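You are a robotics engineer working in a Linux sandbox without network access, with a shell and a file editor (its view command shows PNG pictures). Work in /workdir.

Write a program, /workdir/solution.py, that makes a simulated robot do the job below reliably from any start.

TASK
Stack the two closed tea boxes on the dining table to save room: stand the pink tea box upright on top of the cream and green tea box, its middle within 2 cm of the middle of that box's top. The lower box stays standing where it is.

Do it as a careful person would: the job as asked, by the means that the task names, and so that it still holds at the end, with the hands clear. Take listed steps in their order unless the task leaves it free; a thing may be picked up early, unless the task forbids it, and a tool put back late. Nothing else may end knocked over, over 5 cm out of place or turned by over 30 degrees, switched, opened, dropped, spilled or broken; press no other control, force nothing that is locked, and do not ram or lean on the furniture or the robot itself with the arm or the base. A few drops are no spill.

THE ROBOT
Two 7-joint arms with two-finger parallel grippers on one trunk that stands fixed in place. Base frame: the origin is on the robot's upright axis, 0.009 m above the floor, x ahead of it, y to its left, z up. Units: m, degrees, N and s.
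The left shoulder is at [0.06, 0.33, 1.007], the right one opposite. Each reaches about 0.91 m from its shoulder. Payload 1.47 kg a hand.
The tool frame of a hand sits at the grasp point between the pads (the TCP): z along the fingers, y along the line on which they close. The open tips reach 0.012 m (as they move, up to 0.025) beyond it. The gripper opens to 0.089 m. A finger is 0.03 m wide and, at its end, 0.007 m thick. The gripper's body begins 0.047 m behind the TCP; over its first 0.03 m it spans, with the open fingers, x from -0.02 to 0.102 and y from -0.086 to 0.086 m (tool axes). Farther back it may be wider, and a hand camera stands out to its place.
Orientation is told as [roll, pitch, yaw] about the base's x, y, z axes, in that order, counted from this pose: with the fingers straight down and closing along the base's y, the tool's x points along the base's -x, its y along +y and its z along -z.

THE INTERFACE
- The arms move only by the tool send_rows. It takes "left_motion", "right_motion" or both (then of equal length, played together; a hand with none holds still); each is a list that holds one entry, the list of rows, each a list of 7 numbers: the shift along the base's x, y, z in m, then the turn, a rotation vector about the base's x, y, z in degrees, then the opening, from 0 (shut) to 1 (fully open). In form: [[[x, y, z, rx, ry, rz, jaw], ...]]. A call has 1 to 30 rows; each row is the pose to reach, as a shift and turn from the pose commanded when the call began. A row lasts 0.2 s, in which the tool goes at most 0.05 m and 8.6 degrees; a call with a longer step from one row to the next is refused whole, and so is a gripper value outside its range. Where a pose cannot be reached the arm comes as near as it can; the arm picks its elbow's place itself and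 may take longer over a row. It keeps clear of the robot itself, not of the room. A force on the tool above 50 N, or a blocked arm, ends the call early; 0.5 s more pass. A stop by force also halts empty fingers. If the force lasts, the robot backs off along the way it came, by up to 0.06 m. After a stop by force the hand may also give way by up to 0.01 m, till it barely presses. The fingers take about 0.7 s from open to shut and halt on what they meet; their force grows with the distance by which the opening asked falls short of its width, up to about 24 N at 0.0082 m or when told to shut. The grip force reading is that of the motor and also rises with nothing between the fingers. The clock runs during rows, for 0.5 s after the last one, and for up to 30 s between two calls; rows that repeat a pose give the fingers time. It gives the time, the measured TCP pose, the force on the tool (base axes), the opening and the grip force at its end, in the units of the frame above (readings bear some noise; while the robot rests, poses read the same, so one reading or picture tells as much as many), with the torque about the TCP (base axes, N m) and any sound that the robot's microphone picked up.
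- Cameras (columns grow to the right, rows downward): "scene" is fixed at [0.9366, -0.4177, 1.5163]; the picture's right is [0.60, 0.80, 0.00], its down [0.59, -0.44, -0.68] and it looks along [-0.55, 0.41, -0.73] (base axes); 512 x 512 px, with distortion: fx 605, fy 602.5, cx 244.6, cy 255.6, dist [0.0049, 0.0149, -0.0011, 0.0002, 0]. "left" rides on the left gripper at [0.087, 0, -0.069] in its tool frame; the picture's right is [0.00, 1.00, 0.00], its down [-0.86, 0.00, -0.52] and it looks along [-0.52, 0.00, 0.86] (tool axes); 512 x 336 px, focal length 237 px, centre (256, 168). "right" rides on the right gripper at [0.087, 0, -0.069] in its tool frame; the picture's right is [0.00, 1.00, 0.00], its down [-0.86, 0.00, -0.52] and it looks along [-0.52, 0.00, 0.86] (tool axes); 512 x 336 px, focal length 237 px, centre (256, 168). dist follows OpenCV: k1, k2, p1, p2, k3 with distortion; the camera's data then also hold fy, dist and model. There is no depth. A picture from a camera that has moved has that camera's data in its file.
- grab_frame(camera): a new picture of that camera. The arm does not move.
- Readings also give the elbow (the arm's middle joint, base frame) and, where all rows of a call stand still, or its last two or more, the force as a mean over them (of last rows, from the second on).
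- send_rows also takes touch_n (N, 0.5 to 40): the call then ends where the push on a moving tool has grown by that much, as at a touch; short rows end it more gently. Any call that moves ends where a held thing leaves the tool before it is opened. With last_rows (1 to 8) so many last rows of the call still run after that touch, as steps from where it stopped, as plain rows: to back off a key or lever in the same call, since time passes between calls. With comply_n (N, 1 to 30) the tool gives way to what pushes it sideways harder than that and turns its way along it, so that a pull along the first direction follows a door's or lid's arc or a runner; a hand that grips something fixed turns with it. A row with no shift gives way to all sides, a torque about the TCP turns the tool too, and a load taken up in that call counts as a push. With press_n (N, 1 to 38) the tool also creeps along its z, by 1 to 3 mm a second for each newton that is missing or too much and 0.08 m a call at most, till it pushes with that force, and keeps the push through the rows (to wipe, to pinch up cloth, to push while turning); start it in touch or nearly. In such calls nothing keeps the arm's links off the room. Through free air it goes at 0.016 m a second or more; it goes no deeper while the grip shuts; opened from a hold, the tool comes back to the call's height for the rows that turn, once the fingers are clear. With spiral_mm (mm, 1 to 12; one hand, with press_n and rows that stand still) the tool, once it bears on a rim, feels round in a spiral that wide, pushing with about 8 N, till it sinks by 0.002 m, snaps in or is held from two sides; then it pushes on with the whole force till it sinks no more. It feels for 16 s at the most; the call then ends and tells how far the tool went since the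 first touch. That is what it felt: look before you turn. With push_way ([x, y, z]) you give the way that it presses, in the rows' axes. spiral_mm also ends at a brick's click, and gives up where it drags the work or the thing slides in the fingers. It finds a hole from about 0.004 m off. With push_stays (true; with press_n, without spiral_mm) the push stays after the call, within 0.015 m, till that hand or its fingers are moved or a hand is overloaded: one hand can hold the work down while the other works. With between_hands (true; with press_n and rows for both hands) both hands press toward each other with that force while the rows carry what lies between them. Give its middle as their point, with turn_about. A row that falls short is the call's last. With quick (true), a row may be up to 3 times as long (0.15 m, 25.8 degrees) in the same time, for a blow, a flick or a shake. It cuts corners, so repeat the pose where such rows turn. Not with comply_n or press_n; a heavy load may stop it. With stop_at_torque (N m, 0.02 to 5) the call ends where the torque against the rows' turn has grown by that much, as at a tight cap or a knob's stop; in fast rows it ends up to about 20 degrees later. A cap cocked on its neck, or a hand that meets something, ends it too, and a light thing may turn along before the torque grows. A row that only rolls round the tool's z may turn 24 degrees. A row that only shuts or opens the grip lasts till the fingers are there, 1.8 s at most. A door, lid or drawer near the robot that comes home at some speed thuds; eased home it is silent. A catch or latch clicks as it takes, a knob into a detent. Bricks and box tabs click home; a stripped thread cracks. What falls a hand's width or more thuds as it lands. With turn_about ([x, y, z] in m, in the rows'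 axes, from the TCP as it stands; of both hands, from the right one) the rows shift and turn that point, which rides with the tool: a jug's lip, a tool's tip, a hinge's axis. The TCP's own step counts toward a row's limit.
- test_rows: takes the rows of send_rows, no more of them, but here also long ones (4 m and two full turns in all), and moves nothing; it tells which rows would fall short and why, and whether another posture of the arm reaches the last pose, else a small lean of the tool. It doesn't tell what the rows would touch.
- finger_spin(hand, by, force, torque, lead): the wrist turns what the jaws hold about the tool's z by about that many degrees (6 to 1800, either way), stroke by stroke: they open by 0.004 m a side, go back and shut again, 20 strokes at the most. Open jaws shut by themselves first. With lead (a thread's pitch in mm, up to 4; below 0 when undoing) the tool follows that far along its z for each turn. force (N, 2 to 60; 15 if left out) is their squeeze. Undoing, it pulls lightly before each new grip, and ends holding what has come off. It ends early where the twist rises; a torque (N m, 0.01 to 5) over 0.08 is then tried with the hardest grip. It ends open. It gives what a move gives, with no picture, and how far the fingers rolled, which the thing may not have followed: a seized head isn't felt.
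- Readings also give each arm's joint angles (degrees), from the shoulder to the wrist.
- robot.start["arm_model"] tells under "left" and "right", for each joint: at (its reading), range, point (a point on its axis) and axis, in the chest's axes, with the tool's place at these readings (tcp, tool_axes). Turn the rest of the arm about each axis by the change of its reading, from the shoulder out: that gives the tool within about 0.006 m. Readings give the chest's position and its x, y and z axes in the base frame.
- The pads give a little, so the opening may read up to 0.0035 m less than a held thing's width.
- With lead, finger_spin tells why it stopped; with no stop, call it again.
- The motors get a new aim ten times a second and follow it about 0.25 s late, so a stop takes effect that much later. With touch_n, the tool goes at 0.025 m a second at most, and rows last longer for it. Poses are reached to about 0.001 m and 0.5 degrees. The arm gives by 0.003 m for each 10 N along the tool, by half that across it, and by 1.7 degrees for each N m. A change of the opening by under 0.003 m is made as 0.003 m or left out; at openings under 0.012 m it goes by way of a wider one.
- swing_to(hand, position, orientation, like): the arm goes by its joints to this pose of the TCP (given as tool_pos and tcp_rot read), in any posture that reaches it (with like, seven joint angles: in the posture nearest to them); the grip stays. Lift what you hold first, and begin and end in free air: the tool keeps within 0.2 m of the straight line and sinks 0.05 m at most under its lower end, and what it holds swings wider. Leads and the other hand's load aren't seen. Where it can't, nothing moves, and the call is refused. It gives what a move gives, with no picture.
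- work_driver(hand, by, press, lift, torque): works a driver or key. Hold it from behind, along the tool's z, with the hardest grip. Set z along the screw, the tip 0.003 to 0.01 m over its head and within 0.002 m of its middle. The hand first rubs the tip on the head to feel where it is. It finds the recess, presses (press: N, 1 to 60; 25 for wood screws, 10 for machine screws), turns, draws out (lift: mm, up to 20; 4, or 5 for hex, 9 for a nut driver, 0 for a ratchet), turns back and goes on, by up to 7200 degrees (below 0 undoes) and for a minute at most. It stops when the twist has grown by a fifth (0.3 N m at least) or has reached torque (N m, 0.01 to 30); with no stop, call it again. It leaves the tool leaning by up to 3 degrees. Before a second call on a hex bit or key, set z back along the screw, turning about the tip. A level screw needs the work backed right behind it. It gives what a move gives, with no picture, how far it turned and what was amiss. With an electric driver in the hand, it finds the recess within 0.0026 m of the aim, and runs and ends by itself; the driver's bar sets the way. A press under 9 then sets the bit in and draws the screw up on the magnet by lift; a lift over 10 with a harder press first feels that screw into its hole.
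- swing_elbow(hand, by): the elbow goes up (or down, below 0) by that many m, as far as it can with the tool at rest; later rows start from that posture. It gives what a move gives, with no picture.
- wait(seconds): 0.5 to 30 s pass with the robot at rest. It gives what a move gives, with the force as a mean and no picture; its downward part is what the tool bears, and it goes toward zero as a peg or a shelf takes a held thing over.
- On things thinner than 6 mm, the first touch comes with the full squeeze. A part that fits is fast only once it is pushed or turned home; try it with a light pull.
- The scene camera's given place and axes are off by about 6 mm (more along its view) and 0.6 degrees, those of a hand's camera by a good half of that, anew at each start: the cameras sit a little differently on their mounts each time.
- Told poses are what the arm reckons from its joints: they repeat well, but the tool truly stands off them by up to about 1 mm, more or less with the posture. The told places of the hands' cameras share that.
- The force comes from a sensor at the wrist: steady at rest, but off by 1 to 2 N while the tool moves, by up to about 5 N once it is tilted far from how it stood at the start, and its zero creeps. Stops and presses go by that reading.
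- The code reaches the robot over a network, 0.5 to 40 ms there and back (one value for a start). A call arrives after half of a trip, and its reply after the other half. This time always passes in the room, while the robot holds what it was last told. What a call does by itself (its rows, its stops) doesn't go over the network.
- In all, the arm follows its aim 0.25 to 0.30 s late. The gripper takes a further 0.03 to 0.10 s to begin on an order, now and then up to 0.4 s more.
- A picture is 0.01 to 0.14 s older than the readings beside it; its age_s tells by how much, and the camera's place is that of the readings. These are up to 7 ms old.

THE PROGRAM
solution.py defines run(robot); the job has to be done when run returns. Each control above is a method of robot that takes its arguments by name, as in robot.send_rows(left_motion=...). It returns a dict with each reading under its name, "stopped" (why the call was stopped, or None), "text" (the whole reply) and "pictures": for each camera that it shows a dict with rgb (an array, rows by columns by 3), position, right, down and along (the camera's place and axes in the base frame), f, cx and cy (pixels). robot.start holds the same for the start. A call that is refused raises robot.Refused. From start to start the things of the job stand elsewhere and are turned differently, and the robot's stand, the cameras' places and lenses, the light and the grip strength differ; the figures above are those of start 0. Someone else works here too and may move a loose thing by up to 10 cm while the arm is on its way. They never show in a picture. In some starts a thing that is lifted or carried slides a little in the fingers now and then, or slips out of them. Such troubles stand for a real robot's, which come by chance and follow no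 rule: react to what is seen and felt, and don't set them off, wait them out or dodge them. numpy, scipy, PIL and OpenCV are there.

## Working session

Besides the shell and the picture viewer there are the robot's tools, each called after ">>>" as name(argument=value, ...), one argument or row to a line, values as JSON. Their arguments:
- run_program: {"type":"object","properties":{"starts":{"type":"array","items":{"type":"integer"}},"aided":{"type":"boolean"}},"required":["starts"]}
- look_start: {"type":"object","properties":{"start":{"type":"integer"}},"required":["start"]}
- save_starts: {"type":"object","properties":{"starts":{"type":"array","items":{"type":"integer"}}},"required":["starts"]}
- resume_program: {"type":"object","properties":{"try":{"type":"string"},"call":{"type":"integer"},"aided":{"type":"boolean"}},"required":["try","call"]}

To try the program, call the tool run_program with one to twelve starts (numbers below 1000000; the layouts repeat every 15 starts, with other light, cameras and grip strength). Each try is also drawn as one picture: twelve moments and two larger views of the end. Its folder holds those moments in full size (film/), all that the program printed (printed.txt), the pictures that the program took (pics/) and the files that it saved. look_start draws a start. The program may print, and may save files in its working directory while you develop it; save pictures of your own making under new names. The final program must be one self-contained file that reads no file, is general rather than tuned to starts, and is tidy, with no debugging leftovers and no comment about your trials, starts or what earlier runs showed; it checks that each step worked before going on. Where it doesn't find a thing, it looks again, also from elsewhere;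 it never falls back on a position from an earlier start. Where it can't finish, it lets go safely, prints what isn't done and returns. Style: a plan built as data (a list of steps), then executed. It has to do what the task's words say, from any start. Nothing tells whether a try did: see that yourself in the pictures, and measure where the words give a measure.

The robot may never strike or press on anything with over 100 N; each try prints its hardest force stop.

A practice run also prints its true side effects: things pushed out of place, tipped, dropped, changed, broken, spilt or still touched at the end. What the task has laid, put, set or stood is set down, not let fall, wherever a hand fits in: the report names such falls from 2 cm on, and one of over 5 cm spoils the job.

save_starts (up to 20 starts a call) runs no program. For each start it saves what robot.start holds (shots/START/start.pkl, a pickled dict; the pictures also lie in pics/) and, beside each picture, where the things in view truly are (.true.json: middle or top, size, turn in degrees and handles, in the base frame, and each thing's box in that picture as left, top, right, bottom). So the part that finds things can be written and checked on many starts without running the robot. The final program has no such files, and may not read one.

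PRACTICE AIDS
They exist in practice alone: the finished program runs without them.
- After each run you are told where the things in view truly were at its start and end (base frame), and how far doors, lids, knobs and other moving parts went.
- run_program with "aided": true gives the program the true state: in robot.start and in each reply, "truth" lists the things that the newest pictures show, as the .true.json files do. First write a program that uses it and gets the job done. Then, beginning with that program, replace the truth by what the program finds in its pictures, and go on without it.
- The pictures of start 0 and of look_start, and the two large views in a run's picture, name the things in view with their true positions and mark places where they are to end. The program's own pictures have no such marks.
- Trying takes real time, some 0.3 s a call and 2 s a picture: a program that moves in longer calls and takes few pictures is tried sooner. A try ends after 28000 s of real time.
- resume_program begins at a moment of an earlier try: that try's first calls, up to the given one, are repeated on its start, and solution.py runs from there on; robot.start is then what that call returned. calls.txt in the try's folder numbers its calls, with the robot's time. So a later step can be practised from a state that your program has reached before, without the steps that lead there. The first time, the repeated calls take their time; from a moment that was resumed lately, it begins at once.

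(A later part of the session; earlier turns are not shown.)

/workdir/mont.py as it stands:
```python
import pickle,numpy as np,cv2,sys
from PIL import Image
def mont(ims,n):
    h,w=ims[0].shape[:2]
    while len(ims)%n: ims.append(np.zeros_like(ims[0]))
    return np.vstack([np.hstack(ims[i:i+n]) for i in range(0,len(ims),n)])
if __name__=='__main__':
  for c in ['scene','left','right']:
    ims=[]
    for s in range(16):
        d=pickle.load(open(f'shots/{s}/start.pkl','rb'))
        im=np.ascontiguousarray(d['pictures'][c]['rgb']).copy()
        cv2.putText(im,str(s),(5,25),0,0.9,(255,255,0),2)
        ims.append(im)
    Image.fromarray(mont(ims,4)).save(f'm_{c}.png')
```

```bash
cd /workdir && cat > solution.py <<'E'
import numpy as np, pickle, time
from scipy.spatial.transform import Rotation as Rot
R0=np.diag([-1.,1,-1])
def tool(az,tilt):
    a=np.array([np.cos(az),np.sin(az),0]); up=np.array([0,0,1.])
    z=a*np.sin(tilt)-up*np.cos(tilt); x=a*np.cos(tilt)+up*np.sin(tilt)
    return np.column_stack([x,np.cross(z,x),z])
class A:
    def __init__(s,robot): s.r=robot; s.last=robot.start; s.log=[]
    def pose(s,h): return np.array(s.last[h+'_tool_pos']),Rot.from_euler('xyz',s.last[h+'_tcp_rot'],degrees=True).as_matrix()@R0
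    def rows(s,h,p,R,jaw,step=.04):
        p0,Ra=s.pose(h); d=p-p0; rv=Rot.from_matrix(R@Ra.T).as_rotvec(degrees=True)
        n=int(max(1,np.ceil(np.linalg.norm(d)/step),np.ceil(np.linalg.norm(rv)/8)))
        return [[*map(float,d*k/n),*map(float,rv*k/n),jaw] for k in range(1,n+1)]
    def go(s,h,p,R,jaw,step=.04,**kw):
        rows=s.rows(h,p,R,jaw,step)
        t=s.r.test_rows(**{h+'_motion':[rows]}); print('TEST',{k:v for k,v in t.items() if k not in('pictures','truth')})
        s.last=s.r.send_rows(**{h+'_motion':[rows]},**kw)
        print('MOVE',p.round(4),list(s.last.keys()),list(s.last.get('pictures',{})),s.last['text'])
    def snap(s,c):
        r=s.r.grab_frame(camera=c); s.log.append((c,r,{k:v for k,v in s.last.items() if k!='pictures'})); print('SNAP',list(r.keys()),r.get('truth'),r['text'][:200])
        return r
def run(robot):
    a=A(robot)
    T={t['name'][0]:t for t in robot.start['truth']}
    print(T)
    P=np.array(T['l']['centre']);G=np.array(T['j']['centre'])
    h='right'
    az=np.radians(T['l']['yaw']); 
    if np.cos(az)<0: az-=np.pi
    tilt=np.radians(35)
    R=tool(az,tilt)
    g=P+[0,0,.035]
    a.go(h,np.array([.5,-.2,1.05]),tool(-np.pi/2,0),1.)
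    a.snap(h)
    a.go(h,g+[0,0,.13],R,1.); a.snap(h); a.snap('scene')
    a.go(h,g+[0,0,.06],R,1.); r=a.snap(h)
    for t in r['truth']: T[t['name'][0]]=t
    P=np.array(T['l']['centre']);G=np.array(T['j']['centre']);g=P+[0,0,.035]
    a.go(h,g+[0,0,.06],R,1.)
    a.go(h,g,R,1.,.02); a.snap(h)
    for w in (.062,.058,.055,.052):
        a.go(h,g,R,w/.089)
    j=.052/.089
    a.snap(h); a.snap('scene')
    a.go(h,g+[0,0,.14],R,j,.02); a.snap(h); a.snap('scene')
    R2=tool(np.arctan2(G[1]+.33,G[0]-.06),tilt)
    q=G+[0,0,.11+.035]
    a.go(h,q+[0,0,.03],R2,j,.02); a.snap(h); a.snap('scene')
    a.go(h,q+[0,0,-.01],R2,j,.003,touch_n=3); a.snap(h); a.snap('scene')
    p,_=a.pose(h)
    a.go(h,p,R2,1.); a.snap(h)
    a.go(h,p+[0,0,.08],R2,1.,.02); a.snap(h); a.snap('scene')
    pickle.dump(a.log,open('log.pkl','wb'))
E
```

```text
(no output)
```

>>> run_program(
  starts=[0],
  aided=true,
)

```text
start 0: the program crashed; ended at 13 s after 34 calls; force stops 0; side effects: none; picture: runs/002_start0/film.png
truly, at the start (base frame, m): lotus tea box middle [0.618, -0.166, 0.786], turned 120.0 degrees; jasmine tea box middle [0.761, -0.08, 0.786], turned -96.0 degrees
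truly, at the end (base frame, m): lotus tea box middle [0.618, -0.166, 0.786], turned 120.0 degrees; jasmine tea box middle [0.761, -0.08, 0.786], turned -96.0 degrees
est position', 'chest axes', 'truth', 'pictures'] [] clock: 13.0
left_tool_pos: [0.3854, 0.0699, 1.1163]
left_tcp_rot: [0.0, 0.0, 0.0]
left_wrist_force: [-0.1, 0.2, 0.6]
left_wrist_torque: [-0.03, -0.01, 0.0]
left_gripper_width: 0.0888
left_gripper_force: 0.2
left_joint angles: [36.2, -11.2, 2.1, 104.4, 0.4, 86.9, -141.7]
left_elbow: [0.0542, 0.3322, 1.305]
right_tool_pos: [0.4729, -0.2162, 1.0628]
right_tcp_rot: [0.1, 0.0, 71.5]
right_wrist_force: [-0.1, 0.1, -0.2]
right_wrist_torque: [-0.01, -0.01, 0.0]
right_gripper_width: 0.052
right_gripper_force: 0.1
right_joint angles: [159.4, -100.6, -25.9, 102.5, -88.2, 154.5, -175.1]
right_elbow: [0.3458, -0.413, 0.9989]
right hand out of reach, approached as far as the arm can: row 1 (row 1: joint 7 at its end (1 is at the shoulder); short by 0.02 m and 8.0 degrees)
right joints allow a turn about the tool's z of: [350.0, 0.0]
chest position: [0.0, 0.0001, 1.0071]
chest axes: [[1.0, 0.0, 0.0], [0.0, 1.0, 0.0], [0.0, 0.0, 1.0]]
SNAP ['stopped', 'text', 'taken', 'truth', 'pictures'] [{'name': 'lotus tea box', 'centre': [0.618, -0.166, 0.786], 'size': [0.07, 0.055, 0.11], 'yaw': 120.0, 'tilt': 0, 'foot_top_z': [0.731, 0.841]}, {'name': 'jasmine tea box', 'centre': [0.761, -0.08, 0.786], 'size': [0.07, 0.055, 0.11], 'yaw': -96.0, 'tilt': 0, 'foot_top_z': [0.731, 0.841]}] taken
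SNAP ['stopped', 'text', 'taken', 'truth', 'pictures'] [{'name': 'lotus tea box', 'centre': [0.618, -0.166, 0.786], 'size': [0.07, 0.055, 0.11], 'yaw': 120.0, 'tilt': 0, 'foot_top_z': [0.731, 0.841]}, {'name': 'jasmine tea box', 'centre': [0.761, -0.08, 0.786], 'size': [0.07, 0.055, 0.11], 'yaw': -96.0, 'tilt': 0, 'foot_top_z': [0.731, 0.841]}] taken
Traceback (most recent call last):
  File "solution.py", line 50, in run
    a.go(h,q+[0,0,-.01],R2,j,.003,touch_n=3); a.snap(h); a.snap('scene')
    ~~~~^^^^^^^^^^^^^^^^^^^^^^^^^^^^^^^^^^^^
  File "solution.py", line 17, in go
    t=s.r.test_rows(**{h+'_motion':[rows]}); print('TEST',{k:v for k,v in t.items() if k not in('pictures','truth')})
Refused: the rows must be a list of 1 to 30 entries
```

```bash
cd /workdir && ls runs/002_start0 runs/002_start0/*/ | head -70; grep -v "^left_\|^chest\|SNAP" runs/002_start0/printed.txt | cut -c1-700 | head -48; head -8 runs/002_start0/calls.txt
```

```text
runs/002_start0:
calls.txt
film
film.png
pics
printed.txt
solution.py

runs/002_start0/film/:
00_0s.png
01_4s.png
02_4s.png
03_9s.png
04_9s.png
05_11s.png
06_11s.png
07_12s.png
08_12s.png
09_13s.png
10_13s.png
11_13s.png

runs/002_start0/pics/:
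000_left.json
000_left.png
000_right.json
000_right.png
000_scene.json
000_scene.png
003_right.json
003_right.png
006_right.json
006_right.png
007_scene.json
007_scene.png
010_right.json
010_right.png
015_right.json
015_right.png
025_right.json
025_right.png
026_scene.json
026_scene.png
029_right.json
029_right.png
030_scene.json
030_scene.png
033_right.json
033_right.png
034_scene.json
034_scene.png
{'l': {'name': 'lotus tea box', 'centre': [0.618, -0.166, 0.786], 'size': [0.07, 0.055, 0.11], 'yaw': 120.0, 'tilt': 0, 'foot_top_z': [0.731, 0.841]}, 'j': {'name': 'jasmine tea box', 'centre': [0.761, -0.08, 0.786], 'size': [0.07, 0.055, 0.11], 'yaw': -96.0, 'tilt': 0, 'foot_top_z': [0.731, 0.841]}}
TEST {'stopped': None, 'text': 'right hand would fall short: row 10, 11, 12 (row 10: joint 7 at its end (1 is at the shoulder); short by 0.006 m and 3.0 degrees; another posture of the arm reaches the last pose)', 'right hand would fall short': 'row 10, 11, 12 (row 10: joint 7 at its end (1 is at the shoulder); short by 0.006 m and 3.0 degrees; another posture of the arm reaches the last pose)'}
MOVE [ 0.5  -0.2   1.05] ['stopped', 'text', 'clock', 'left_tool_pos', 'left_tcp_rot', 'left_wrist_force', 'left_wrist_torque', 'left_gripper_width', 'left_gripper_force', 'left_joint angles', 'left_elbow', 'right_tool_pos', 'right_tcp_rot', 'right_wrist_force', 'right_wrist_torque', 'right_gripper_width', 'right_gripper_force', 'right_joint angles', 'right_elbow', 'right hand out of reach, approached as far as the arm can', "right joints allow a turn about the tool's z of", 'chest position', 'chest axes', 'truth', 'pictures'] [] clock: 2.8
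right_tool_pos: [0.4737, -0.2156, 1.0629]
right_tcp_rot: [0.1, 0.0, 71.5]
right_wrist_force: [-0.2, 0.1, 0.2]
right_wrist_torque: [-0.03, -0.03, 0.0]
right_gripper_width: 0.0888
right_gripper_force: 0.0
right_joint angles: [159.5, -100.6, -25.9, 102.4, -88.4, 154.6, -175.1]
right_elbow: [0.346, -0.4118, 0.9998]
right hand out of reach, approached as far as the arm can: row 10 (row 10: joint 7 at its end (1 is at the shoulder); short by 0.006 m and 3.0 degrees)
right joints allow a turn about the tool's z of: [350.0, 0.0]
TEST {'stopped': None, 'text': 'right hand would fall short: row 1, 2, 3, 4, 5, 6, 7, 8 (row 1: joint 7 at its end (1 is at the shoulder); short by 0.024 m and 7.0 degrees; another posture of the arm reaches the last pose)', 'right hand would fall short': 'row 1, 2, 3, 4, 5, 6, 7, 8 (row 1: joint 7 at its end (1 is at the shoulder); short by 0.024 m and 7.0 degrees; another posture of the arm reaches the last pose)'}
MOVE [ 0.618 -0.166  0.951] ['stopped', 'text', 'clock', 'left_tool_pos', 'left_tcp_rot', 'left_wrist_force', 'left_wrist_torque', 'left_gripper_width', 'left_gripper_force', 'left_joint angles', 'left_elbow', 'right_tool_pos', 'right_tcp_rot', 'right_wrist_force', 'right_wrist_torque', 'right_gripper_width', 'right_gripper_force', 'right_joint angles', 'right_elbow', 'right hand out of reach, approached as far as the arm can', "right joints allow a turn about the tool's z of", 'chest position', 'chest axes', 'truth', 'pictures'] [] clock: 3.6
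right_tool_pos: [0.4729, -0.2162, 1.0628]
right_tcp_rot: [0.1, 0.0, 71.5]
right_wrist_force: [0.0, -0.1, -0.1]
right_wrist_torque: [0.01, 0.01, 0.0]
right_gripper_width: 0.0888
right_gripper_force: 0.1
right_joint angles: [159.4, -100.6, -25.9, 102.5, -88.2, 154.5, -175.1]
right_elbow: [0.3458, -0.413, 0.9989]
right hand out of reach, approached as far as the arm can: row 1 (row 1: joint 7 at its end (1 is at the shoulder); short by 0.024 m and 7.0 degrees)
right joints allow a turn about the tool's z of: [350.0, 0.0]
TEST {'stopped': None, 'text': 'right hand would fall short: row 1, 2, 3, 4, 5, 6, 7, 8 (row 1: joint 7 at its end (1 is at the shoulder); short by 0.03 m and 7.0 degrees; another posture of the arm reaches the last pose)', 'right hand would fall short': 'row 1, 2, 3, 4, 5, 6, 7, 8 (row 1: joint 7 at its end (1 is at the shoulder); short by 0.03 m and 7.0 degrees; another posture of the arm reaches the last pose)'}
MOVE [ 0.618 -0.166  0.881] ['stopped', 'text', 'clock', 'left_tool_pos', 'left_tcp_rot', 'left_wrist_force', 'left_wrist_torque', 'left_gripper_width', 'left_gripper_force', 'left_joint angles', 'left_elbow', 'right_tool_pos', 'right_tcp_rot', 'right_wrist_force', 'right_wrist_torque', 'right_gripper_width', 'right_gripper_force', 'right_joint angles', 'right_elbow', 'right hand out of reach, approached as far as the arm can', "right joints allow a turn about the tool's z of", 'chest position', 'chest axes', 'truth', 'pictures'] [] clock: 4.4
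right_tool_pos: [0.4729, -0.2162, 1.0628]
right_tcp_rot: [0.1, 0.0, 71.5]
right_wrist_force: [0.0, 0.1, 0.0]
right_wrist_torque: [-0.02, 0.01, 0.0]
right_gripper_width: 0.0888
right_gripper_force: 0.1
right_joint angles: [159.4, -100.6, -25.9, 102.5, -88.2, 154.5, -175.1]
right_elbow: [0.3458, -0.413, 0.9989]
right hand out of reach, approached as far as the arm can: row 1 (row 1: joint 7 at its end (1 is at the shoulder); short by 0.03 m and 7.0 degrees)
right joints allow a turn about the tool's z of: [350.0, 0.0]
TEST {'stopped': None, 'text': 'right hand would fall short: row 1, 2, 3, 4, 5, 6, 7, 8 (row 1: joint 7 at its end (1 is at the shoulder); short by 0.03 m and 7.0 degrees; another posture of the arm reaches the last pose)', 'right hand would fall short': 'row 1, 2, 3, 4, 5, 6, 7, 8 (row 1: joint 7 at its end (1 is at the shoulder); short by 0.03 m and 7.0 degrees; another posture of the arm reaches the last pose)'}
MOVE [ 0.618 -0.166  0.881] ['stopped', 'text', 'clock', 'left_tool_pos', 'left_tcp_rot', 'left_wrist_force', 'left_wrist_torque', 'left_gripper_width', 'left_gripper_force', 'left_joint angles', 'left_elbow', 'right_tool_pos', 'right_tcp_rot', 'right_wrist_force', 'right_wrist_torque', 'right_gripper_width', 'right_gripper_force', 'right_joint angles', 'right_elbow', 'right hand out of reach, approached as far as the arm can', "right joints allow a turn about the tool's z of", 'chest position', 'chest axes', 'truth', 'pictures'] [] clock: 5.2
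right_tool_pos: [0.4729, -0.2162, 1.0628]
right_tcp_rot: [0.1, 0.0, 71.5]
right_wrist_force: [0.1, -0.1, 0.0]
right_wrist_torque: [0.02, 0.02, 0.0]
right_gripper_width: 0.0888
right_gripper_force: 0.1
right_joint angles: [159.4, -100.6, -25.9, 102.5, -88.2, 154.5, -175.1]
right_elbow: [0.3458, -0.413, 0.9989]
right hand out of reach, approached as far as the arm can: row 1 (row 1: joint 7 at its end (1 is at the shoulder); short by 0.03 m and 7.0 degrees)
1 0.0 s test_rows
2 2.8 s send_rows
3 2.8 s grab_frame
4 2.8 s test_rows
5 3.6 s send_rows
6 3.6 s grab_frame
7 3.6 s grab_frame
8 3.7 s test_rows
```

```bash
cd /workdir && cat > kin.py <<'E'
import numpy as np, pickle, time
from scipy.spatial.transform import Rotation as Rot
R0=np.diag([-1.,1,-1])
UP=np.array([0,0,1.])
def tool(az,tilt):
    a=np.array([np.cos(az),np.sin(az),0]); up=np.array([0,0,1.])
    z=a*np.sin(tilt)-up*np.cos(tilt); x=a*np.cos(tilt)+up*np.sin(tilt)
    return np.column_stack([x,np.cross(z,x),z])
def skew(a): return np.array([[0,-a[2],a[1]],[a[2],0,-a[0]],[-a[1],a[0],0]])
class Kin:
    def __init__(s,start,h):
        m=start['arm_model'][h]; c=np.array(start['chest position'])
        s.at=np.radians(m['at']); s.lim=np.radians(m['range']); s.pt=np.array(m['point'])+c
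        s.ax=np.array(m['axis']); s.ax/=np.linalg.norm(s.ax,axis=1)[:,None]
        s.tcp=np.array(m['tcp'])+c; s.R=Rot.from_matrix(np.array(m['tool_axes']).T).as_matrix()
        s.K=np.array([skew(a) for a in s.ax]); s.K2=s.K@s.K
    def fk(s,q):
        d=q-s.at; Rs=np.eye(3)+np.sin(d)[:,None,None]*s.K+(1-np.cos(d))[:,None,None]*s.K2
        R=np.eye(3);t=np.zeros(3);P=[];A=[]
        for i in range(7):
            p=R@s.pt[i]+t; P.append(p);A.append(R@s.ax[i])
            R=R@Rs[i]; t=p-R@s.pt[i]
        return R@s.tcp+t,R@s.R,np.array(P),np.array(A)
    def ik(s,p,R,q=None):
        if q is None:
            d=p-s.pt[0]; q=np.radians([0,30,0,110,0,70,0.]); q[0]=np.arctan2(d[1],d[0])*s.ax[0,2]
            _,Rq,_,A=s.fk(q); q[6]=np.clip(Rot.from_matrix(R@Rq.T).as_rotvec()@A[6],-2.8,2.8)
        for it in range(80):
            pq,Rq,P,A=s.fk(q)
            e=np.r_[p-pq,.3*Rot.from_matrix(R@Rq.T).as_rotvec()]
            if np.linalg.norm(e)<3e-4: return q
            J=np.vstack([np.cross(A,pq-P).T,.3*A.T])
            dq=J.T@np.linalg.solve(J@J.T+4e-4*np.eye(6),e)
            q=np.clip(q+dq*min(1,.3/abs(dq).max()),s.lim[:,0]+.08,s.lim[:,1]-.08)
        return None
E
cat kin.py > solution.py; cat >> solution.py <<'E'
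class A:
    def __init__(s,robot): s.r=robot; s.last=robot.start; s.log=[]; s.kin={h:Kin(robot.start,h) for h in('left','right')}
    def pose(s,h): return np.array(s.last[h+'_tool_pos']),Rot.from_euler('xyz',s.last[h+'_tcp_rot'],degrees=True).as_matrix()@R0
    def rows(s,h,p,R,jaw,step=.04):
        p0,Ra=s.pose(h); d=p-p0; rv=Rot.from_matrix(R@Ra.T).as_rotvec(degrees=True)
        n=min(30,int(max(1,np.ceil(np.linalg.norm(d)/step),np.ceil(np.linalg.norm(rv)/8))))
        return [[*map(float,d*k/n),*map(float,rv*k/n),jaw] for k in range(1,n+1)]
    def show(s,h,tag):
        o='left' if h=='right' else 'right'
        print(tag,' | '.join(l.replace(h+'_','') for l in s.last['text'].split('\n') if not l.startswith((o,'chest'))),s.last['stopped'])
    def go(s,h,p,R,jaw,step=.04,**kw):
        rows=s.rows(h,p,R,jaw,step)
        s.last=s.r.send_rows(**{h+'_motion':[rows]},**kw); s.show(h,f'MOVE {p.round(4)} {jaw*.089:.4f}')
    def swing(s,h,p,R):
        q=s.kin[h].ik(p,R); print('IK',np.degrees(q).round(1))
        s.last=s.r.swing_to(hand=h,position=p.tolist(),orientation=Rot.from_matrix(R@R0).as_euler('xyz',degrees=True).tolist(),like=np.degrees(q).tolist()); s.show(h,f'SWING {p.round(4)}')
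    def snap(s,c):
        r=s.r.grab_frame(camera=c); s.log.append((c,r,{k:v for k,v in s.last.items() if k!='pictures'}))
        return r
def run(robot):
    a=A(robot)
    T={t['name'][0]:t for t in robot.start['truth']}
    P=np.array(T['l']['centre']);G=np.array(T['j']['centre'])
    h='right'
    az=np.radians(T['l']['yaw']); 
    if np.cos(az)<0: az-=np.pi
    tilt=np.radians(25)
    R=tool(az,tilt)
    g=P+[0,0,.035]
    a.swing(h,g+[0,0,.13],R); a.snap(h); a.snap('scene')
    a.go(h,g+[0,0,.06],R,1.); r=a.snap(h)
    for t in r['truth']: T[t['name'][0]]=t
    P=np.array(T['l']['centre']);G=np.array(T['j']['centre']);g=P+[0,0,.035]
    a.go(h,g+[0,0,.06],R,1.)
    a.go(h,g,R,1.,.02); a.snap(h)
    for w in (.062,.058,.055,.052):
        a.go(h,g,R,w/.089)
    j=.052/.089
    a.snap(h); a.snap('scene')
    a.go(h,g+[0,0,.14],R,j,.02); a.snap(h); a.snap('scene')
    R2=tool(np.arctan2(G[1]+.33,G[0]-.06),tilt)
    q=G+[0,0,.11+.035]
    a.go(h,q+[0,0,.03],R2,j,.02); a.snap(h); a.snap('scene')
    a.go(h,q+[0,0,-.01],R2,j,.003,touch_n=3); a.snap(h); a.snap('scene')
    p,_=a.pose(h)
    a.go(h,p,R2,1.); a.snap(h)
    a.go(h,p+[0,0,.08],R2,1.,.02); a.snap(h); a.snap('scene')
    a.swing(h,np.array([.5,-.35,1.05]),tool(0,0))
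    for azd in (-20,-70):
        d=np.array([np.cos(np.radians(azd)),np.sin(np.radians(azd)),0])
        a.swing('left',G-.16*d+[0,0,.14],tool(np.radians(azd+180),-np.radians(45))); a.snap('left')
    pickle.dump(a.log,open('log.pkl','wb'))
E
```

```text
(no output)
```

>>> run_program(
  starts=[0],
  aided=true,
)

```text
start 0: the program ran to its end; ended at 33 s after 33 calls; force stops 0; side effects: none; picture: runs/003_start0/film.png
truly, at the start (base frame, m): lotus tea box middle [0.618, -0.166, 0.786], turned 120.0 degrees; jasmine tea box middle [0.761, -0.08, 0.786], turned -96.0 degrees
truly, at the end (base frame, m): lotus tea box middle [0.761, -0.08, 0.896], turned -160.0 degrees; jasmine tea box middle [0.761, -0.079, 0.786], turned -96.0 degrees; chilli salt jar lid middle [0.931, -0.098, 0.815], turned -141.0 degrees; chilli salt jar middle [0.931, -0.098, 0.775], turned -141.0 degrees; wiping cloth middle [1.008, 0.169, 0.734], its own corners [[0.995, 0.312, 0.734], [0.868, 0.162, 0.734], [1.018, 0.033, 0.734], [1.146, 0.183, 0.734]], 100% lying open; tissue packet middle [0.809, -0.263, 0.751], turned -51.0 degrees; celadon tea cup middle [0.961, -0.228, 0.754], turned -141.0 degrees; celadon tea cup middle [1.015, -0.184, 0.754], turned -141.0 degrees
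.2] | wrist_force: [-0.1, -0.5, -0.1] | wrist_torque: [0.05, 0.03, 0.01] | gripper_width: 0.0536 | gripper_force: 4.2 | joint angles: [9.5, 40.8, 14.5, 75.2, -13.7, 40.4, 7.2] | elbow: [0.2849, -0.2791, 1.1959] | right joints allow a turn about the tool's z of: [190.0, -200.0] | stopped in row 13 (right hand): the force on the tool changed by as much as was asked; the commanded pose now lies on the row's line, as far along as the tool got stopped in row 13 (right hand): the force on the tool changed by as much as was asked; the commanded pose now lies on the row's line, as far along as the tool got
MOVE [ 0.7606 -0.0799  0.9301] 0.0890 clock: 22.2 | tool_pos: [0.7606, -0.08, 0.9303] | tcp_rot: [0.0, 25.0, -160.2] | wrist_force: [-0.2, -0.4, 0.4] | wrist_torque: [0.05, -0.01, 0.0] | gripper_width: 0.0884 | gripper_force: 0.0 | joint angles: [9.5, 40.8, 14.5, 75.2, -13.7, 40.5, 7.2] | elbow: [0.2839, -0.2789, 1.1961] | right joints allow a turn about the tool's z of: [190.0, -200.0] None
MOVE [ 0.7606 -0.0799  1.0101] 0.0890 clock: 23.8 | tool_pos: [0.7604, -0.0802, 1.0104] | tcp_rot: [0.0, 24.9, -160.7] | wrist_force: [-0.7, -0.7, 0.3] | wrist_torque: [0.08, -0.07, 0.01] | gripper_width: 0.0884 | gripper_force: 0.1 | joint angles: [10.2, 38.2, 15.0, 66.1, -12.1, 52.1, 6.1] | elbow: [0.2751, -0.277, 1.2059] | right joints allow a turn about the tool's z of: [180.0, -190.0] None
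IK [ -2.6  -7.6   0.  111.6  -0.   76.   -2.6]
SWING [ 0.5  -0.35  1.05] clock: 25.5 | tool_pos: [0.4999, -0.3502, 1.0505] | tcp_rot: [0.3, 0.3, -179.9] | wrist_force: [-0.4, -0.1, -0.1] | wrist_torque: [0.01, -0.03, -0.01] | gripper_width: 0.0884 | gripper_force: 0.1 | joint angles: [-4.3, -7.8, 1.7, 111.8, 0.0, 75.7, -2.7] | elbow: [0.072, -0.3292, 1.3041] None
IK [  47.6   21.3  -20.1  114.7  -52.7    1.4 -116.1]
SWING [ 0.6106 -0.0253  0.926 ] clock: 27.9 | tool_pos: [0.6104, -0.0247, 0.9259] | tcp_rot: [0.2, -45.0, -20.1] | wrist_force: [0.0, -0.9, 0.5] | wrist_torque: [0.1, 0.04, 0.08] | gripper_width: 0.0888 | gripper_force: 0.0 | joint angles: [44.9, 21.0, -17.2, 114.2, -56.2, 2.4, -113.4] | elbow: [0.1791, 0.2341, 1.263] None
IK [ 5.  32.9 11.3 91.  50.3 40.9 88.5]
SWING [0.7063 0.0704 0.926 ] clock: 32.6 | tool_pos: [0.7064, 0.0707, 0.9259] | tcp_rot: [-0.2, -44.9, -69.8] | wrist_force: [0.2, -0.7, 0.3] | wrist_torque: [0.08, 0.01, 0.0] | gripper_width: 0.0888 | gripper_force: 0.1 | joint angles: [4.6, 33.0, 11.7, 90.9, 49.9, 40.9, 88.8] | elbow: [0.2611, 0.303, 1.225] None
```

```bash
cd /workdir && head -13 runs/003_start0/printed.txt | sed 's/| joint angles.*//' ; python3 -c "
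import pickle,numpy as np
from mont import *
L=pickle.load(open('runs/003_start0/log.pkl','rb'))
ims=[r['pictures'][c]['rgb'] for c,r,_ in L if c!='scene']
print(len(ims))
ims=[ims[i] for i in (0,1,2,3,4,5,8,9,10)]
Image.fromarray(mont(ims,3)).save('v.png')
"
```

```text
IK [ 28.8  20.3  -4.3  96.5 -26.4  63.4  96.8]
SWING [ 0.618 -0.166  0.951] clock: 5.3 | tool_pos: [0.6185, -0.1659, 0.951] | tcp_rot: [0.1, 24.8, 120.2] | wrist_force: [0.0, -0.4, -0.2] | wrist_torque: [0.05, -0.01, 0.0] | gripper_width: 0.0888 | gripper_force: 0.0 
MOVE [ 0.618 -0.166  0.881] 0.0890 clock: 6.3 | tool_pos: [0.6175, -0.1661, 0.881] | tcp_rot: [0.0, 25.3, 119.9] | wrist_force: [0.2, -0.1, 0.4] | wrist_torque: [0.05, 0.02, -0.03] | gripper_width: 0.0888 | gripper_force: 0.1 
MOVE [ 0.618 -0.166  0.881] 0.0890 clock: 7.1 | tool_pos: [0.6174, -0.1661, 0.8813] | tcp_rot: [0.0, 25.2, 120.0] | wrist_force: [0.2, -0.1, -0.1] | wrist_torque: [0.02, 0.01, -0.02] | gripper_width: 0.0888 | gripper_force: 0.1 
MOVE [ 0.618 -0.166  0.821] 0.0890 clock: 8.4 | tool_pos: [0.619, -0.166, 0.8207] | tcp_rot: [0.1, 24.8, 120.0] | wrist_force: [-0.1, -0.3, 0.3] | wrist_torque: [0.07, -0.02, 0.0] | gripper_width: 0.0888 | gripper_force: 0.0 
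MOVE [ 0.618 -0.166  0.821] 0.0620 clock: 9.2 | tool_pos: [0.6181, -0.1655, 0.8205] | tcp_rot: [0.1, 24.8, 120.0] | wrist_force: [0.1, -0.2, 0.0] | wrist_torque: [0.04, 0.0, -0.01] | gripper_width: 0.062 | gripper_force: 0.1 
MOVE [ 0.618 -0.166  0.821] 0.0580 clock: 10.6 | tool_pos: [0.6172, -0.1668, 0.8215] | tcp_rot: [-0.2, 25.2, 119.9] | wrist_force: [-0.1, -0.1, 0.2] | wrist_torque: [0.04, -0.01, -0.01] | gripper_width: 0.058 | gripper_force: 0.0 
MOVE [ 0.618 -0.166  0.821] 0.0550 clock: 11.9 | tool_pos: [0.6184, -0.1655, 0.8209] | tcp_rot: [0.0, 24.8, 120.0] | wrist_force: [0.1, 0.0, 0.2] | wrist_torque: [0.03, -0.02, -0.01] | gripper_width: 0.0548 | gripper_force: 0.5 
MOVE [ 0.618 -0.166  0.821] 0.0520 clock: 12.6 | tool_pos: [0.6176, -0.1658, 0.821] | tcp_rot: [-0.2, 25.2, 119.9] | wrist_force: [0.0, 0.2, 0.3] | wrist_torque: [0.06, 0.0, -0.02] | gripper_width: 0.0536 | gripper_force: 4.2 
MOVE [ 0.618 -0.166  0.961] 0.0520 clock: 14.9 | tool_pos: [0.6177, -0.1654, 0.9612] | tcp_rot: [0.2, 24.9, 120.3] | wrist_force: [0.0, 0.0, -1.2] | wrist_torque: [-0.02, -0.03, -0.02] | gripper_width: 0.0536 | gripper_force: 3.6 
MOVE [ 0.761 -0.08   0.961] 0.0520 clock: 17.7 | tool_pos: [0.762, -0.0808, 0.9614] | tcp_rot: [0.1, 25.1, -160.6] | wrist_force: [-0.7, -0.8, -0.4] | wrist_torque: [0.09, -0.07, 0.01] | gripper_width: 0.0536 | gripper_force: 4.2 
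MOVE [ 0.761 -0.08   0.921] 0.0520 clock: 20.9 | tool_pos: [0.7606, -0.0799, 0.9301] | tcp_rot: [0.0, 25.0, -160.2] | wrist_force: [-0.1, -0.5, -0.1] | wrist_torque: [0.05, 0.03, 0.01] | gripper_width: 0.0536 | gripper_force: 4.2 
MOVE [ 0.7606 -0.0799  0.9301] 0.0890 clock: 22.2 | tool_pos: [0.7606, -0.08, 0.9303] | tcp_rot: [0.0, 25.0, -160.2] | wrist_force: [-0.2, -0.4, 0.4] | wrist_torque: [0.05, -0.01, 0.0] | gripper_width: 0.0884 | gripper_force: 0.0 
11
```

View /workdir/v.png

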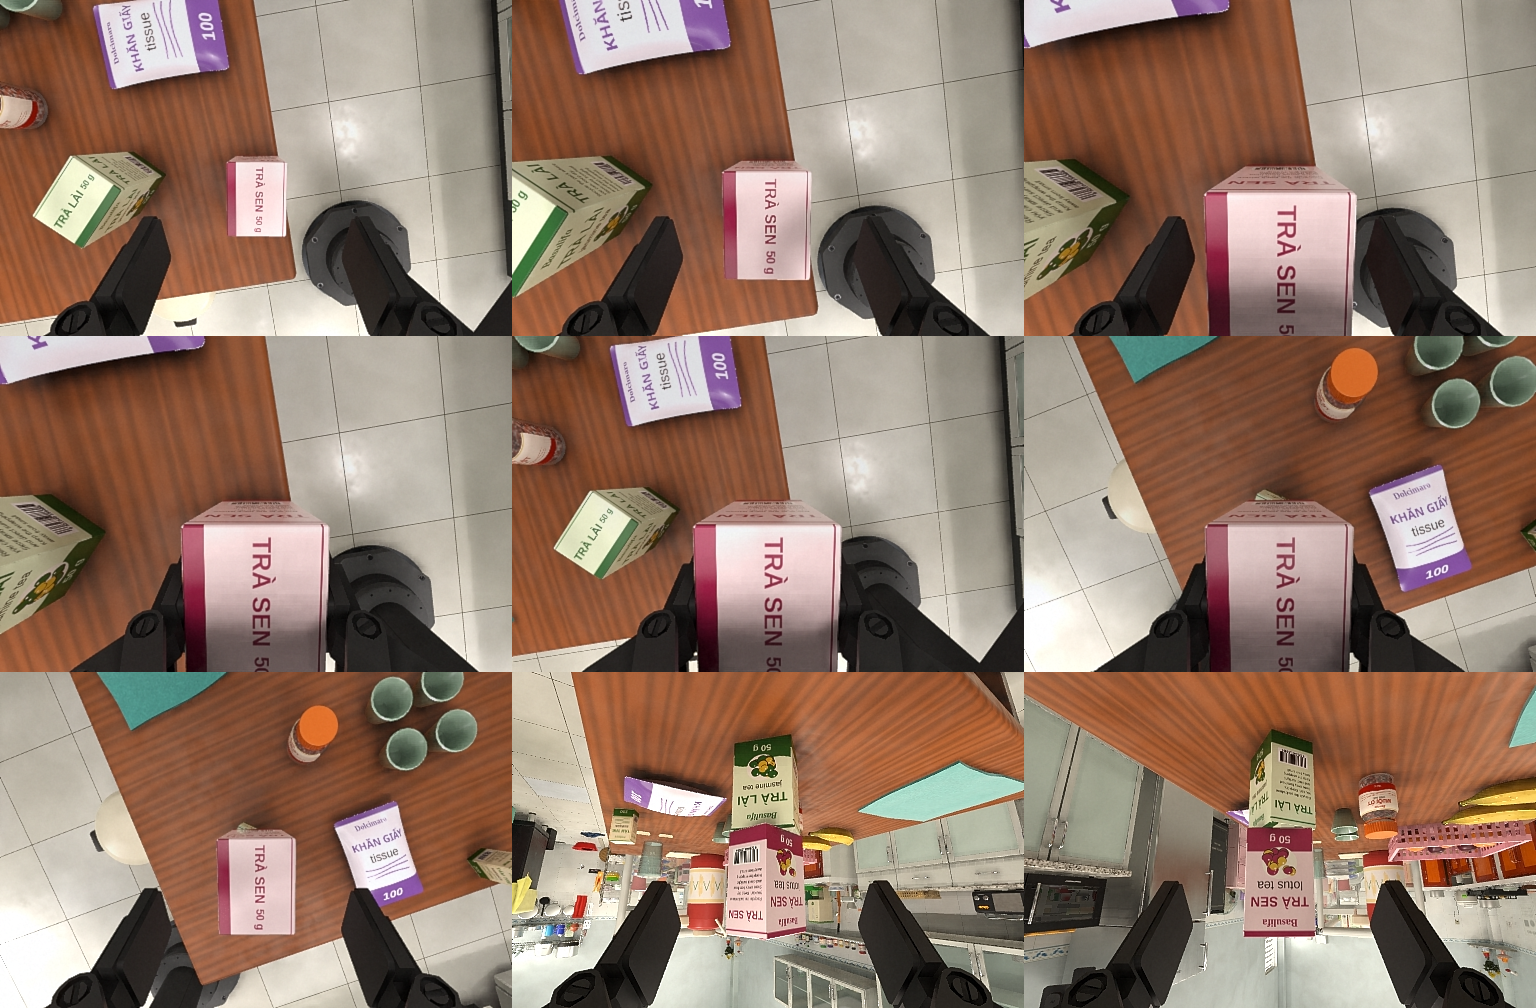

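```bash
cd /workdir && cat > rect.py <<'E'
import pickle,numpy as np,cv2
from mont import *
from scipy.spatial.transform import Rotation as Rot
L=pickle.load(open('runs/003_start0/log.pkl','rb'))
H=np.array([.035,.0275,.055])
def proj(p,X):
    d=X-p['position']; z=d@p['along']
    return np.stack([p['cx']+p['f']*(d@p['right'])/z,p['cy']+p.get('fy',p['f'])*(d@p['down'])/z],-1)
F={'+x':((1,0,0),(0,1,0),(0,0,1)),'-x':((-1,0,0),(0,-1,0),(0,0,1)),'+y':((0,1,0),(-1,0,0),(0,0,1)),'-y':((0,-1,0),(1,0,0),(0,0,1)),'top':((0,0,1),(1,0,0),(0,1,0))}
import json
V=[(r['pictures'][c],r['truth']) for c,r,_ in L]
for s in range(20):
    d=pickle.load(open(f'shots/{s}/start.pkl','rb'))
    V.append((d['pictures']['scene'],json.load(open(f'shots/{s}/pics/000_scene.true.json'))['things']))
out=[]
for nm in ('lotus tea box','jasmine tea box'):
  for k,(n,u,v) in F.items():
    n,u,v=map(np.array,(n,u,v)); best=(0,)
    for i,(p,T) in enumerate(V):
        for t in T:
            if t['name']!=nm: continue
            R=Rot.from_euler('z',t['yaw'],degrees=True).as_matrix(); c=np.array(t['centre'])
            if (p['position']-c-R@(n*H))@(R@n)<=0: continue
            C=proj(p,c+np.array([(n+a*u+b*v)*H for a,b in((1,1),(1,-1),(-1,-1),(-1,1))])@R.T)
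            if C.min()<0 or C[:,1].max()>p['rgb'].shape[0] or C[:,0].max()>512: continue
            a=cv2.contourArea(C.astype(np.float32))
            if a>best[0]: best=(a,p,R,c)
    _,p,R,c=best
    a,b=np.meshgrid(np.arange(-150,150)/3000,-np.arange(-210,210)/3000)
    X=c+(n*H+a[...,None]*u+b[...,None]*v)@R.T
    m=proj(p,X).astype(np.float32)-.5
    im=cv2.remap(p['rgb'],m[...,0],m[...,1],cv2.INTER_CUBIC); cv2.putText(im,k,(5,20),0,.7,(0,0,255),2)
    hu,hv=abs(u)@H*3000,abs(v)@H*3000
    cv2.rectangle(im,(int(150-hu),int(210-hv)),(int(150+hu),int(210+hv)),(0,255,255),1)
    out.append(im)
Image.fromarray(mont(out,5)).save('v.png')
E
python3 rect.py
```

```text
(no output)
```

View /workdir/v.png

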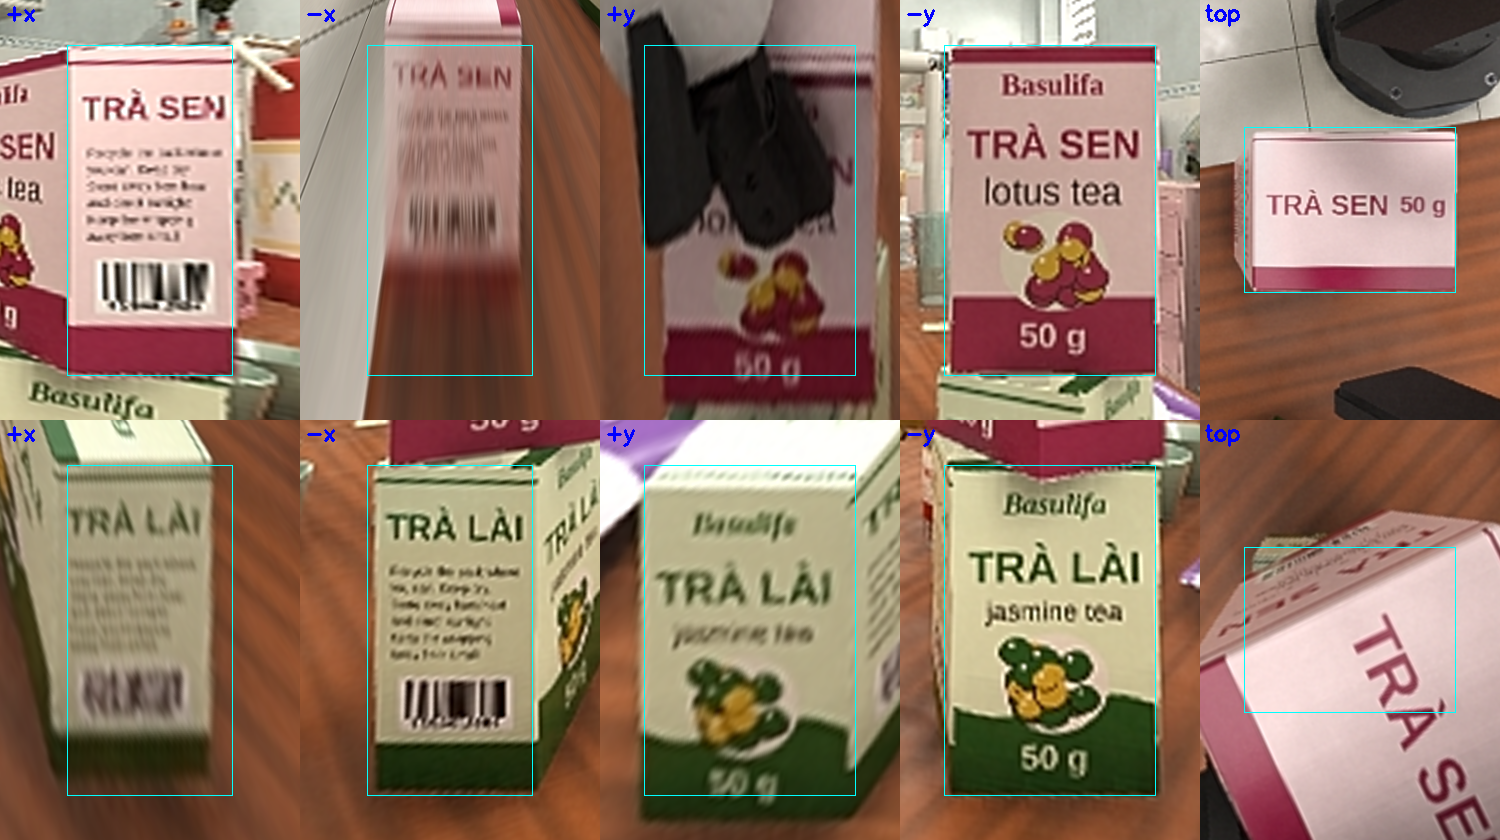

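>>> save_starts(
  starts=[20,21,22,23,24,25,26,27,28,29,30,31,32,33,34,35,36,37,38,39],
)

```text
shots/20: start.pkl, pics/000_scene.true.json, pics/000_right.true.json, pics/000_left.true.json
shots/21: start.pkl, pics/000_scene.true.json, pics/000_right.true.json, pics/000_left.true.json
shots/22: start.pkl, pics/000_scene.true.json, pics/000_right.true.json, pics/000_left.true.json
shots/23: start.pkl, pics/000_scene.true.json, pics/000_right.true.json, pics/000_left.true.json
shots/24: start.pkl, pics/000_scene.true.json, pics/000_right.true.json, pics/000_left.true.json
shots/25: start.pkl, pics/000_scene.true.json, pics/000_right.true.json, pics/000_left.true.json
shots/26: start.pkl, pics/000_scene.true.json, pics/000_right.true.json, pics/000_left.true.json
shots/27: start.pkl, pics/000_scene.true.json, pics/000_right.true.json, pics/000_left.true.json
shots/28: start.pkl, pics/000_scene.true.json, pics/000_right.true.json, pics/000_left.true.json
shots/29: start.pkl, pics/000_scene.true.json, pics/000_right.true.json, pics/000_left.true.json
shots/30: start.pkl, pics/000_scene.true.json, pics/000_right.true.json, pics/000_left.true.json
shots/31: start.pkl, pics/000_scene.true.json, pics/000_right.true.json, pics/000_left.true.json
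shots/32: start.pkl, pics/000_scene.true.json, pics/000_right.true.json, pics/000_left.true.json
shots/33: start.pkl, pics/000_scene.true.json, pics/000_right.true.json, pics/000_left.true.json
shots/34: start.pkl, pics/000_scene.true.json, pics/000_right.true.json, pics/000_left.true.json
shots/35: start.pkl, pics/000_scene.true.json, pics/000_right.true.json, pics/000_left.true.json
shots/36: start.pkl, pics/000_scene.true.json, pics/000_right.true.json, pics/000_left.true.json
shots/37: start.pkl, pics/000_scene.true.json, pics/000_right.true.json, pics/000_left.true.json
shots/38: start.pkl, pics/000_scene.true.json, pics/000_right.true.json, pics/000_left.true.json
shots/39: start.pkl, pics/000_scene.true.json, pics/000_right.true.json, pics/000_left.true.json
```

>>> save_starts(
  starts=[40,41,42,43,44,45,46,47,48,49,50,51,52,53,54,55,56,57,58,59],
)

```text
shots/40: start.pkl, pics/000_scene.true.json, pics/000_right.true.json, pics/000_left.true.json
shots/41: start.pkl, pics/000_scene.true.json, pics/000_right.true.json, pics/000_left.true.json
shots/42: start.pkl, pics/000_scene.true.json, pics/000_right.true.json, pics/000_left.true.json
shots/43: start.pkl, pics/000_scene.true.json, pics/000_right.true.json, pics/000_left.true.json
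shots/44: start.pkl, pics/000_scene.true.json, pics/000_right.true.json, pics/000_left.true.json
shots/45: start.pkl, pics/000_scene.true.json, pics/000_right.true.json, pics/000_left.true.json
shots/46: start.pkl, pics/000_scene.true.json, pics/000_right.true.json, pics/000_left.true.json
shots/47: start.pkl, pics/000_scene.true.json, pics/000_right.true.json, pics/000_left.true.json
shots/48: start.pkl, pics/000_scene.true.json, pics/000_right.true.json, pics/000_left.true.json
shots/49: start.pkl, pics/000_scene.true.json, pics/000_right.true.json, pics/000_left.true.json
shots/50: start.pkl, pics/000_scene.true.json, pics/000_right.true.json, pics/000_left.true.json
shots/51: start.pkl, pics/000_scene.true.json, pics/000_right.true.json, pics/000_left.true.json
shots/52: start.pkl, pics/000_scene.true.json, pics/000_right.true.json, pics/000_left.true.json
shots/53: start.pkl, pics/000_scene.true.json, pics/000_right.true.json, pics/000_left.true.json
shots/54: start.pkl, pics/000_scene.true.json, pics/000_right.true.json, pics/000_left.true.json
shots/55: start.pkl, pics/000_scene.true.json, pics/000_right.true.json, pics/000_left.true.json
shots/56: start.pkl, pics/000_scene.true.json, pics/000_right.true.json, pics/000_left.true.json
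shots/57: start.pkl, pics/000_scene.true.json, pics/000_right.true.json, pics/000_left.true.json
shots/58: start.pkl, pics/000_scene.true.json, pics/000_right.true.json, pics/000_left.true.json
shots/59: start.pkl, pics/000_scene.true.json, pics/000_right.true.json, pics/000_left.true.json
```

```bash
cd /workdir && cat > vis0.py <<'E'
import numpy as np, cv2
from collections import namedtuple
from scipy.spatial.transform import Rotation as Rot
HALF=np.array([.035,.0275,.055]); UP=np.array([0,0,1.])
Pose=namedtuple('Pose','p R')
# (left, right, bottom, top in mm from the face's middle, darkness, solid ink)
SIDE=[(-28,28,-55,-38.5,1,1),(-19,19,-34,-17,.45,0),(-22,20,-11,21,.25,0),(-23.5,23.5,30,38,.5,0),(-28,28,50.5,51.8,1,0)]
FRONT=[(-17,17,38,45,.4,0),(-29,29,17,27,.5,0),(-23,23,1,9,.3,0),(-16,16,-32,-4,.65,0)]
LID=[(-35,35,-28,-19.5,1,1),(-30,30,-2.5,4,.45,0),(-35,35,24,25,.8,0)]
PRINT={'pink':[SIDE,FRONT+[(-35,35,50,55,1,1),(-35,35,-55,-29,1,1),(-11,11,-46,-38,.55,0)],LID],
 'green':[SIDE,FRONT+[(-35,35,50.5,51.8,1,0),(-35,35,-55,-34,1,1),(-35,-17,-34,-28,1,1),(19,35,-34,-26,1,1),(-11,11,-46,-38,.55,0)],LID]}
AX=[(0,1,2,1),(1,0,2,-1),(2,0,1,1)]
def faces(kind,cell):
    out=[]
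    for (n,u,v,s),pr in zip(AX,PRINT[kind]):
        w,h=HALF[u]*2000,HALF[v]*2000
        a,b=np.meshgrid(np.arange(-w/2+.125,w/2,.25),np.arange(-h/2+.125,h/2,.25))
        sheet=np.dstack([a,b,0*a,0*a]).astype(np.float32)
        for l,r,bo,t,d,i in pr: sheet[(a>l)&(a<r)&(b>bo)&(b<t),2:]=d,i
        c=cv2.resize(sheet,(round(w/cell),round(h/cell)),interpolation=cv2.INTER_AREA).reshape(-1,4)
        X=np.zeros((3,len(c)),np.float32); X[n]=HALF[n]; X[u]=s*c[:,0]/1000; X[v]=c[:,1]/1000
        out.append((X,c[:,2],c[:,3]))
    return out
E
cat > data.py <<'E'
import pickle,json,numpy as np,os
from scipy.spatial.transform import Rotation as Rot
def load(s):
    d=pickle.load(open(f'shots/{s}/start.pkl','rb')); T={}
    for c in ['scene','left','right']:
        for t in json.load(open(f'shots/{s}/pics/000_{c}.true.json'))['things']:
            k={'lotus tea box':'pink','jasmine tea box':'green'}.get(t['name'])
            if k: T[k]=(np.array(t['centre']),Rot.from_euler('z',t['yaw'],degrees=True).as_matrix())
    return d,T
E
cat > crops.py <<'E'
from data import *; from mont import *
out=[]
for s in range(20,60):
    d,T=load(s); p=d['pictures']['scene']
    for k in T:
        v=T[k][0]-p['position']; z=v@p['along']; u=np.array([p['cx']+p['f']*(v@p['right'])/z,p['cy']+p['f']*(v@p['down'])/z]); sc=.16*p['f']/z/140
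        out.append(cv2.warpAffine(p['rgb'],np.array([[sc,0,u[0]-60*sc],[0,sc,u[1]-70*sc]]),(120,140),flags=cv2.WARP_INVERSE_MAP|cv2.INTER_LINEAR))
Image.fromarray(mont(out,12)).save('v.png')
E
python3 crops.py
```

```text
(no output)
```

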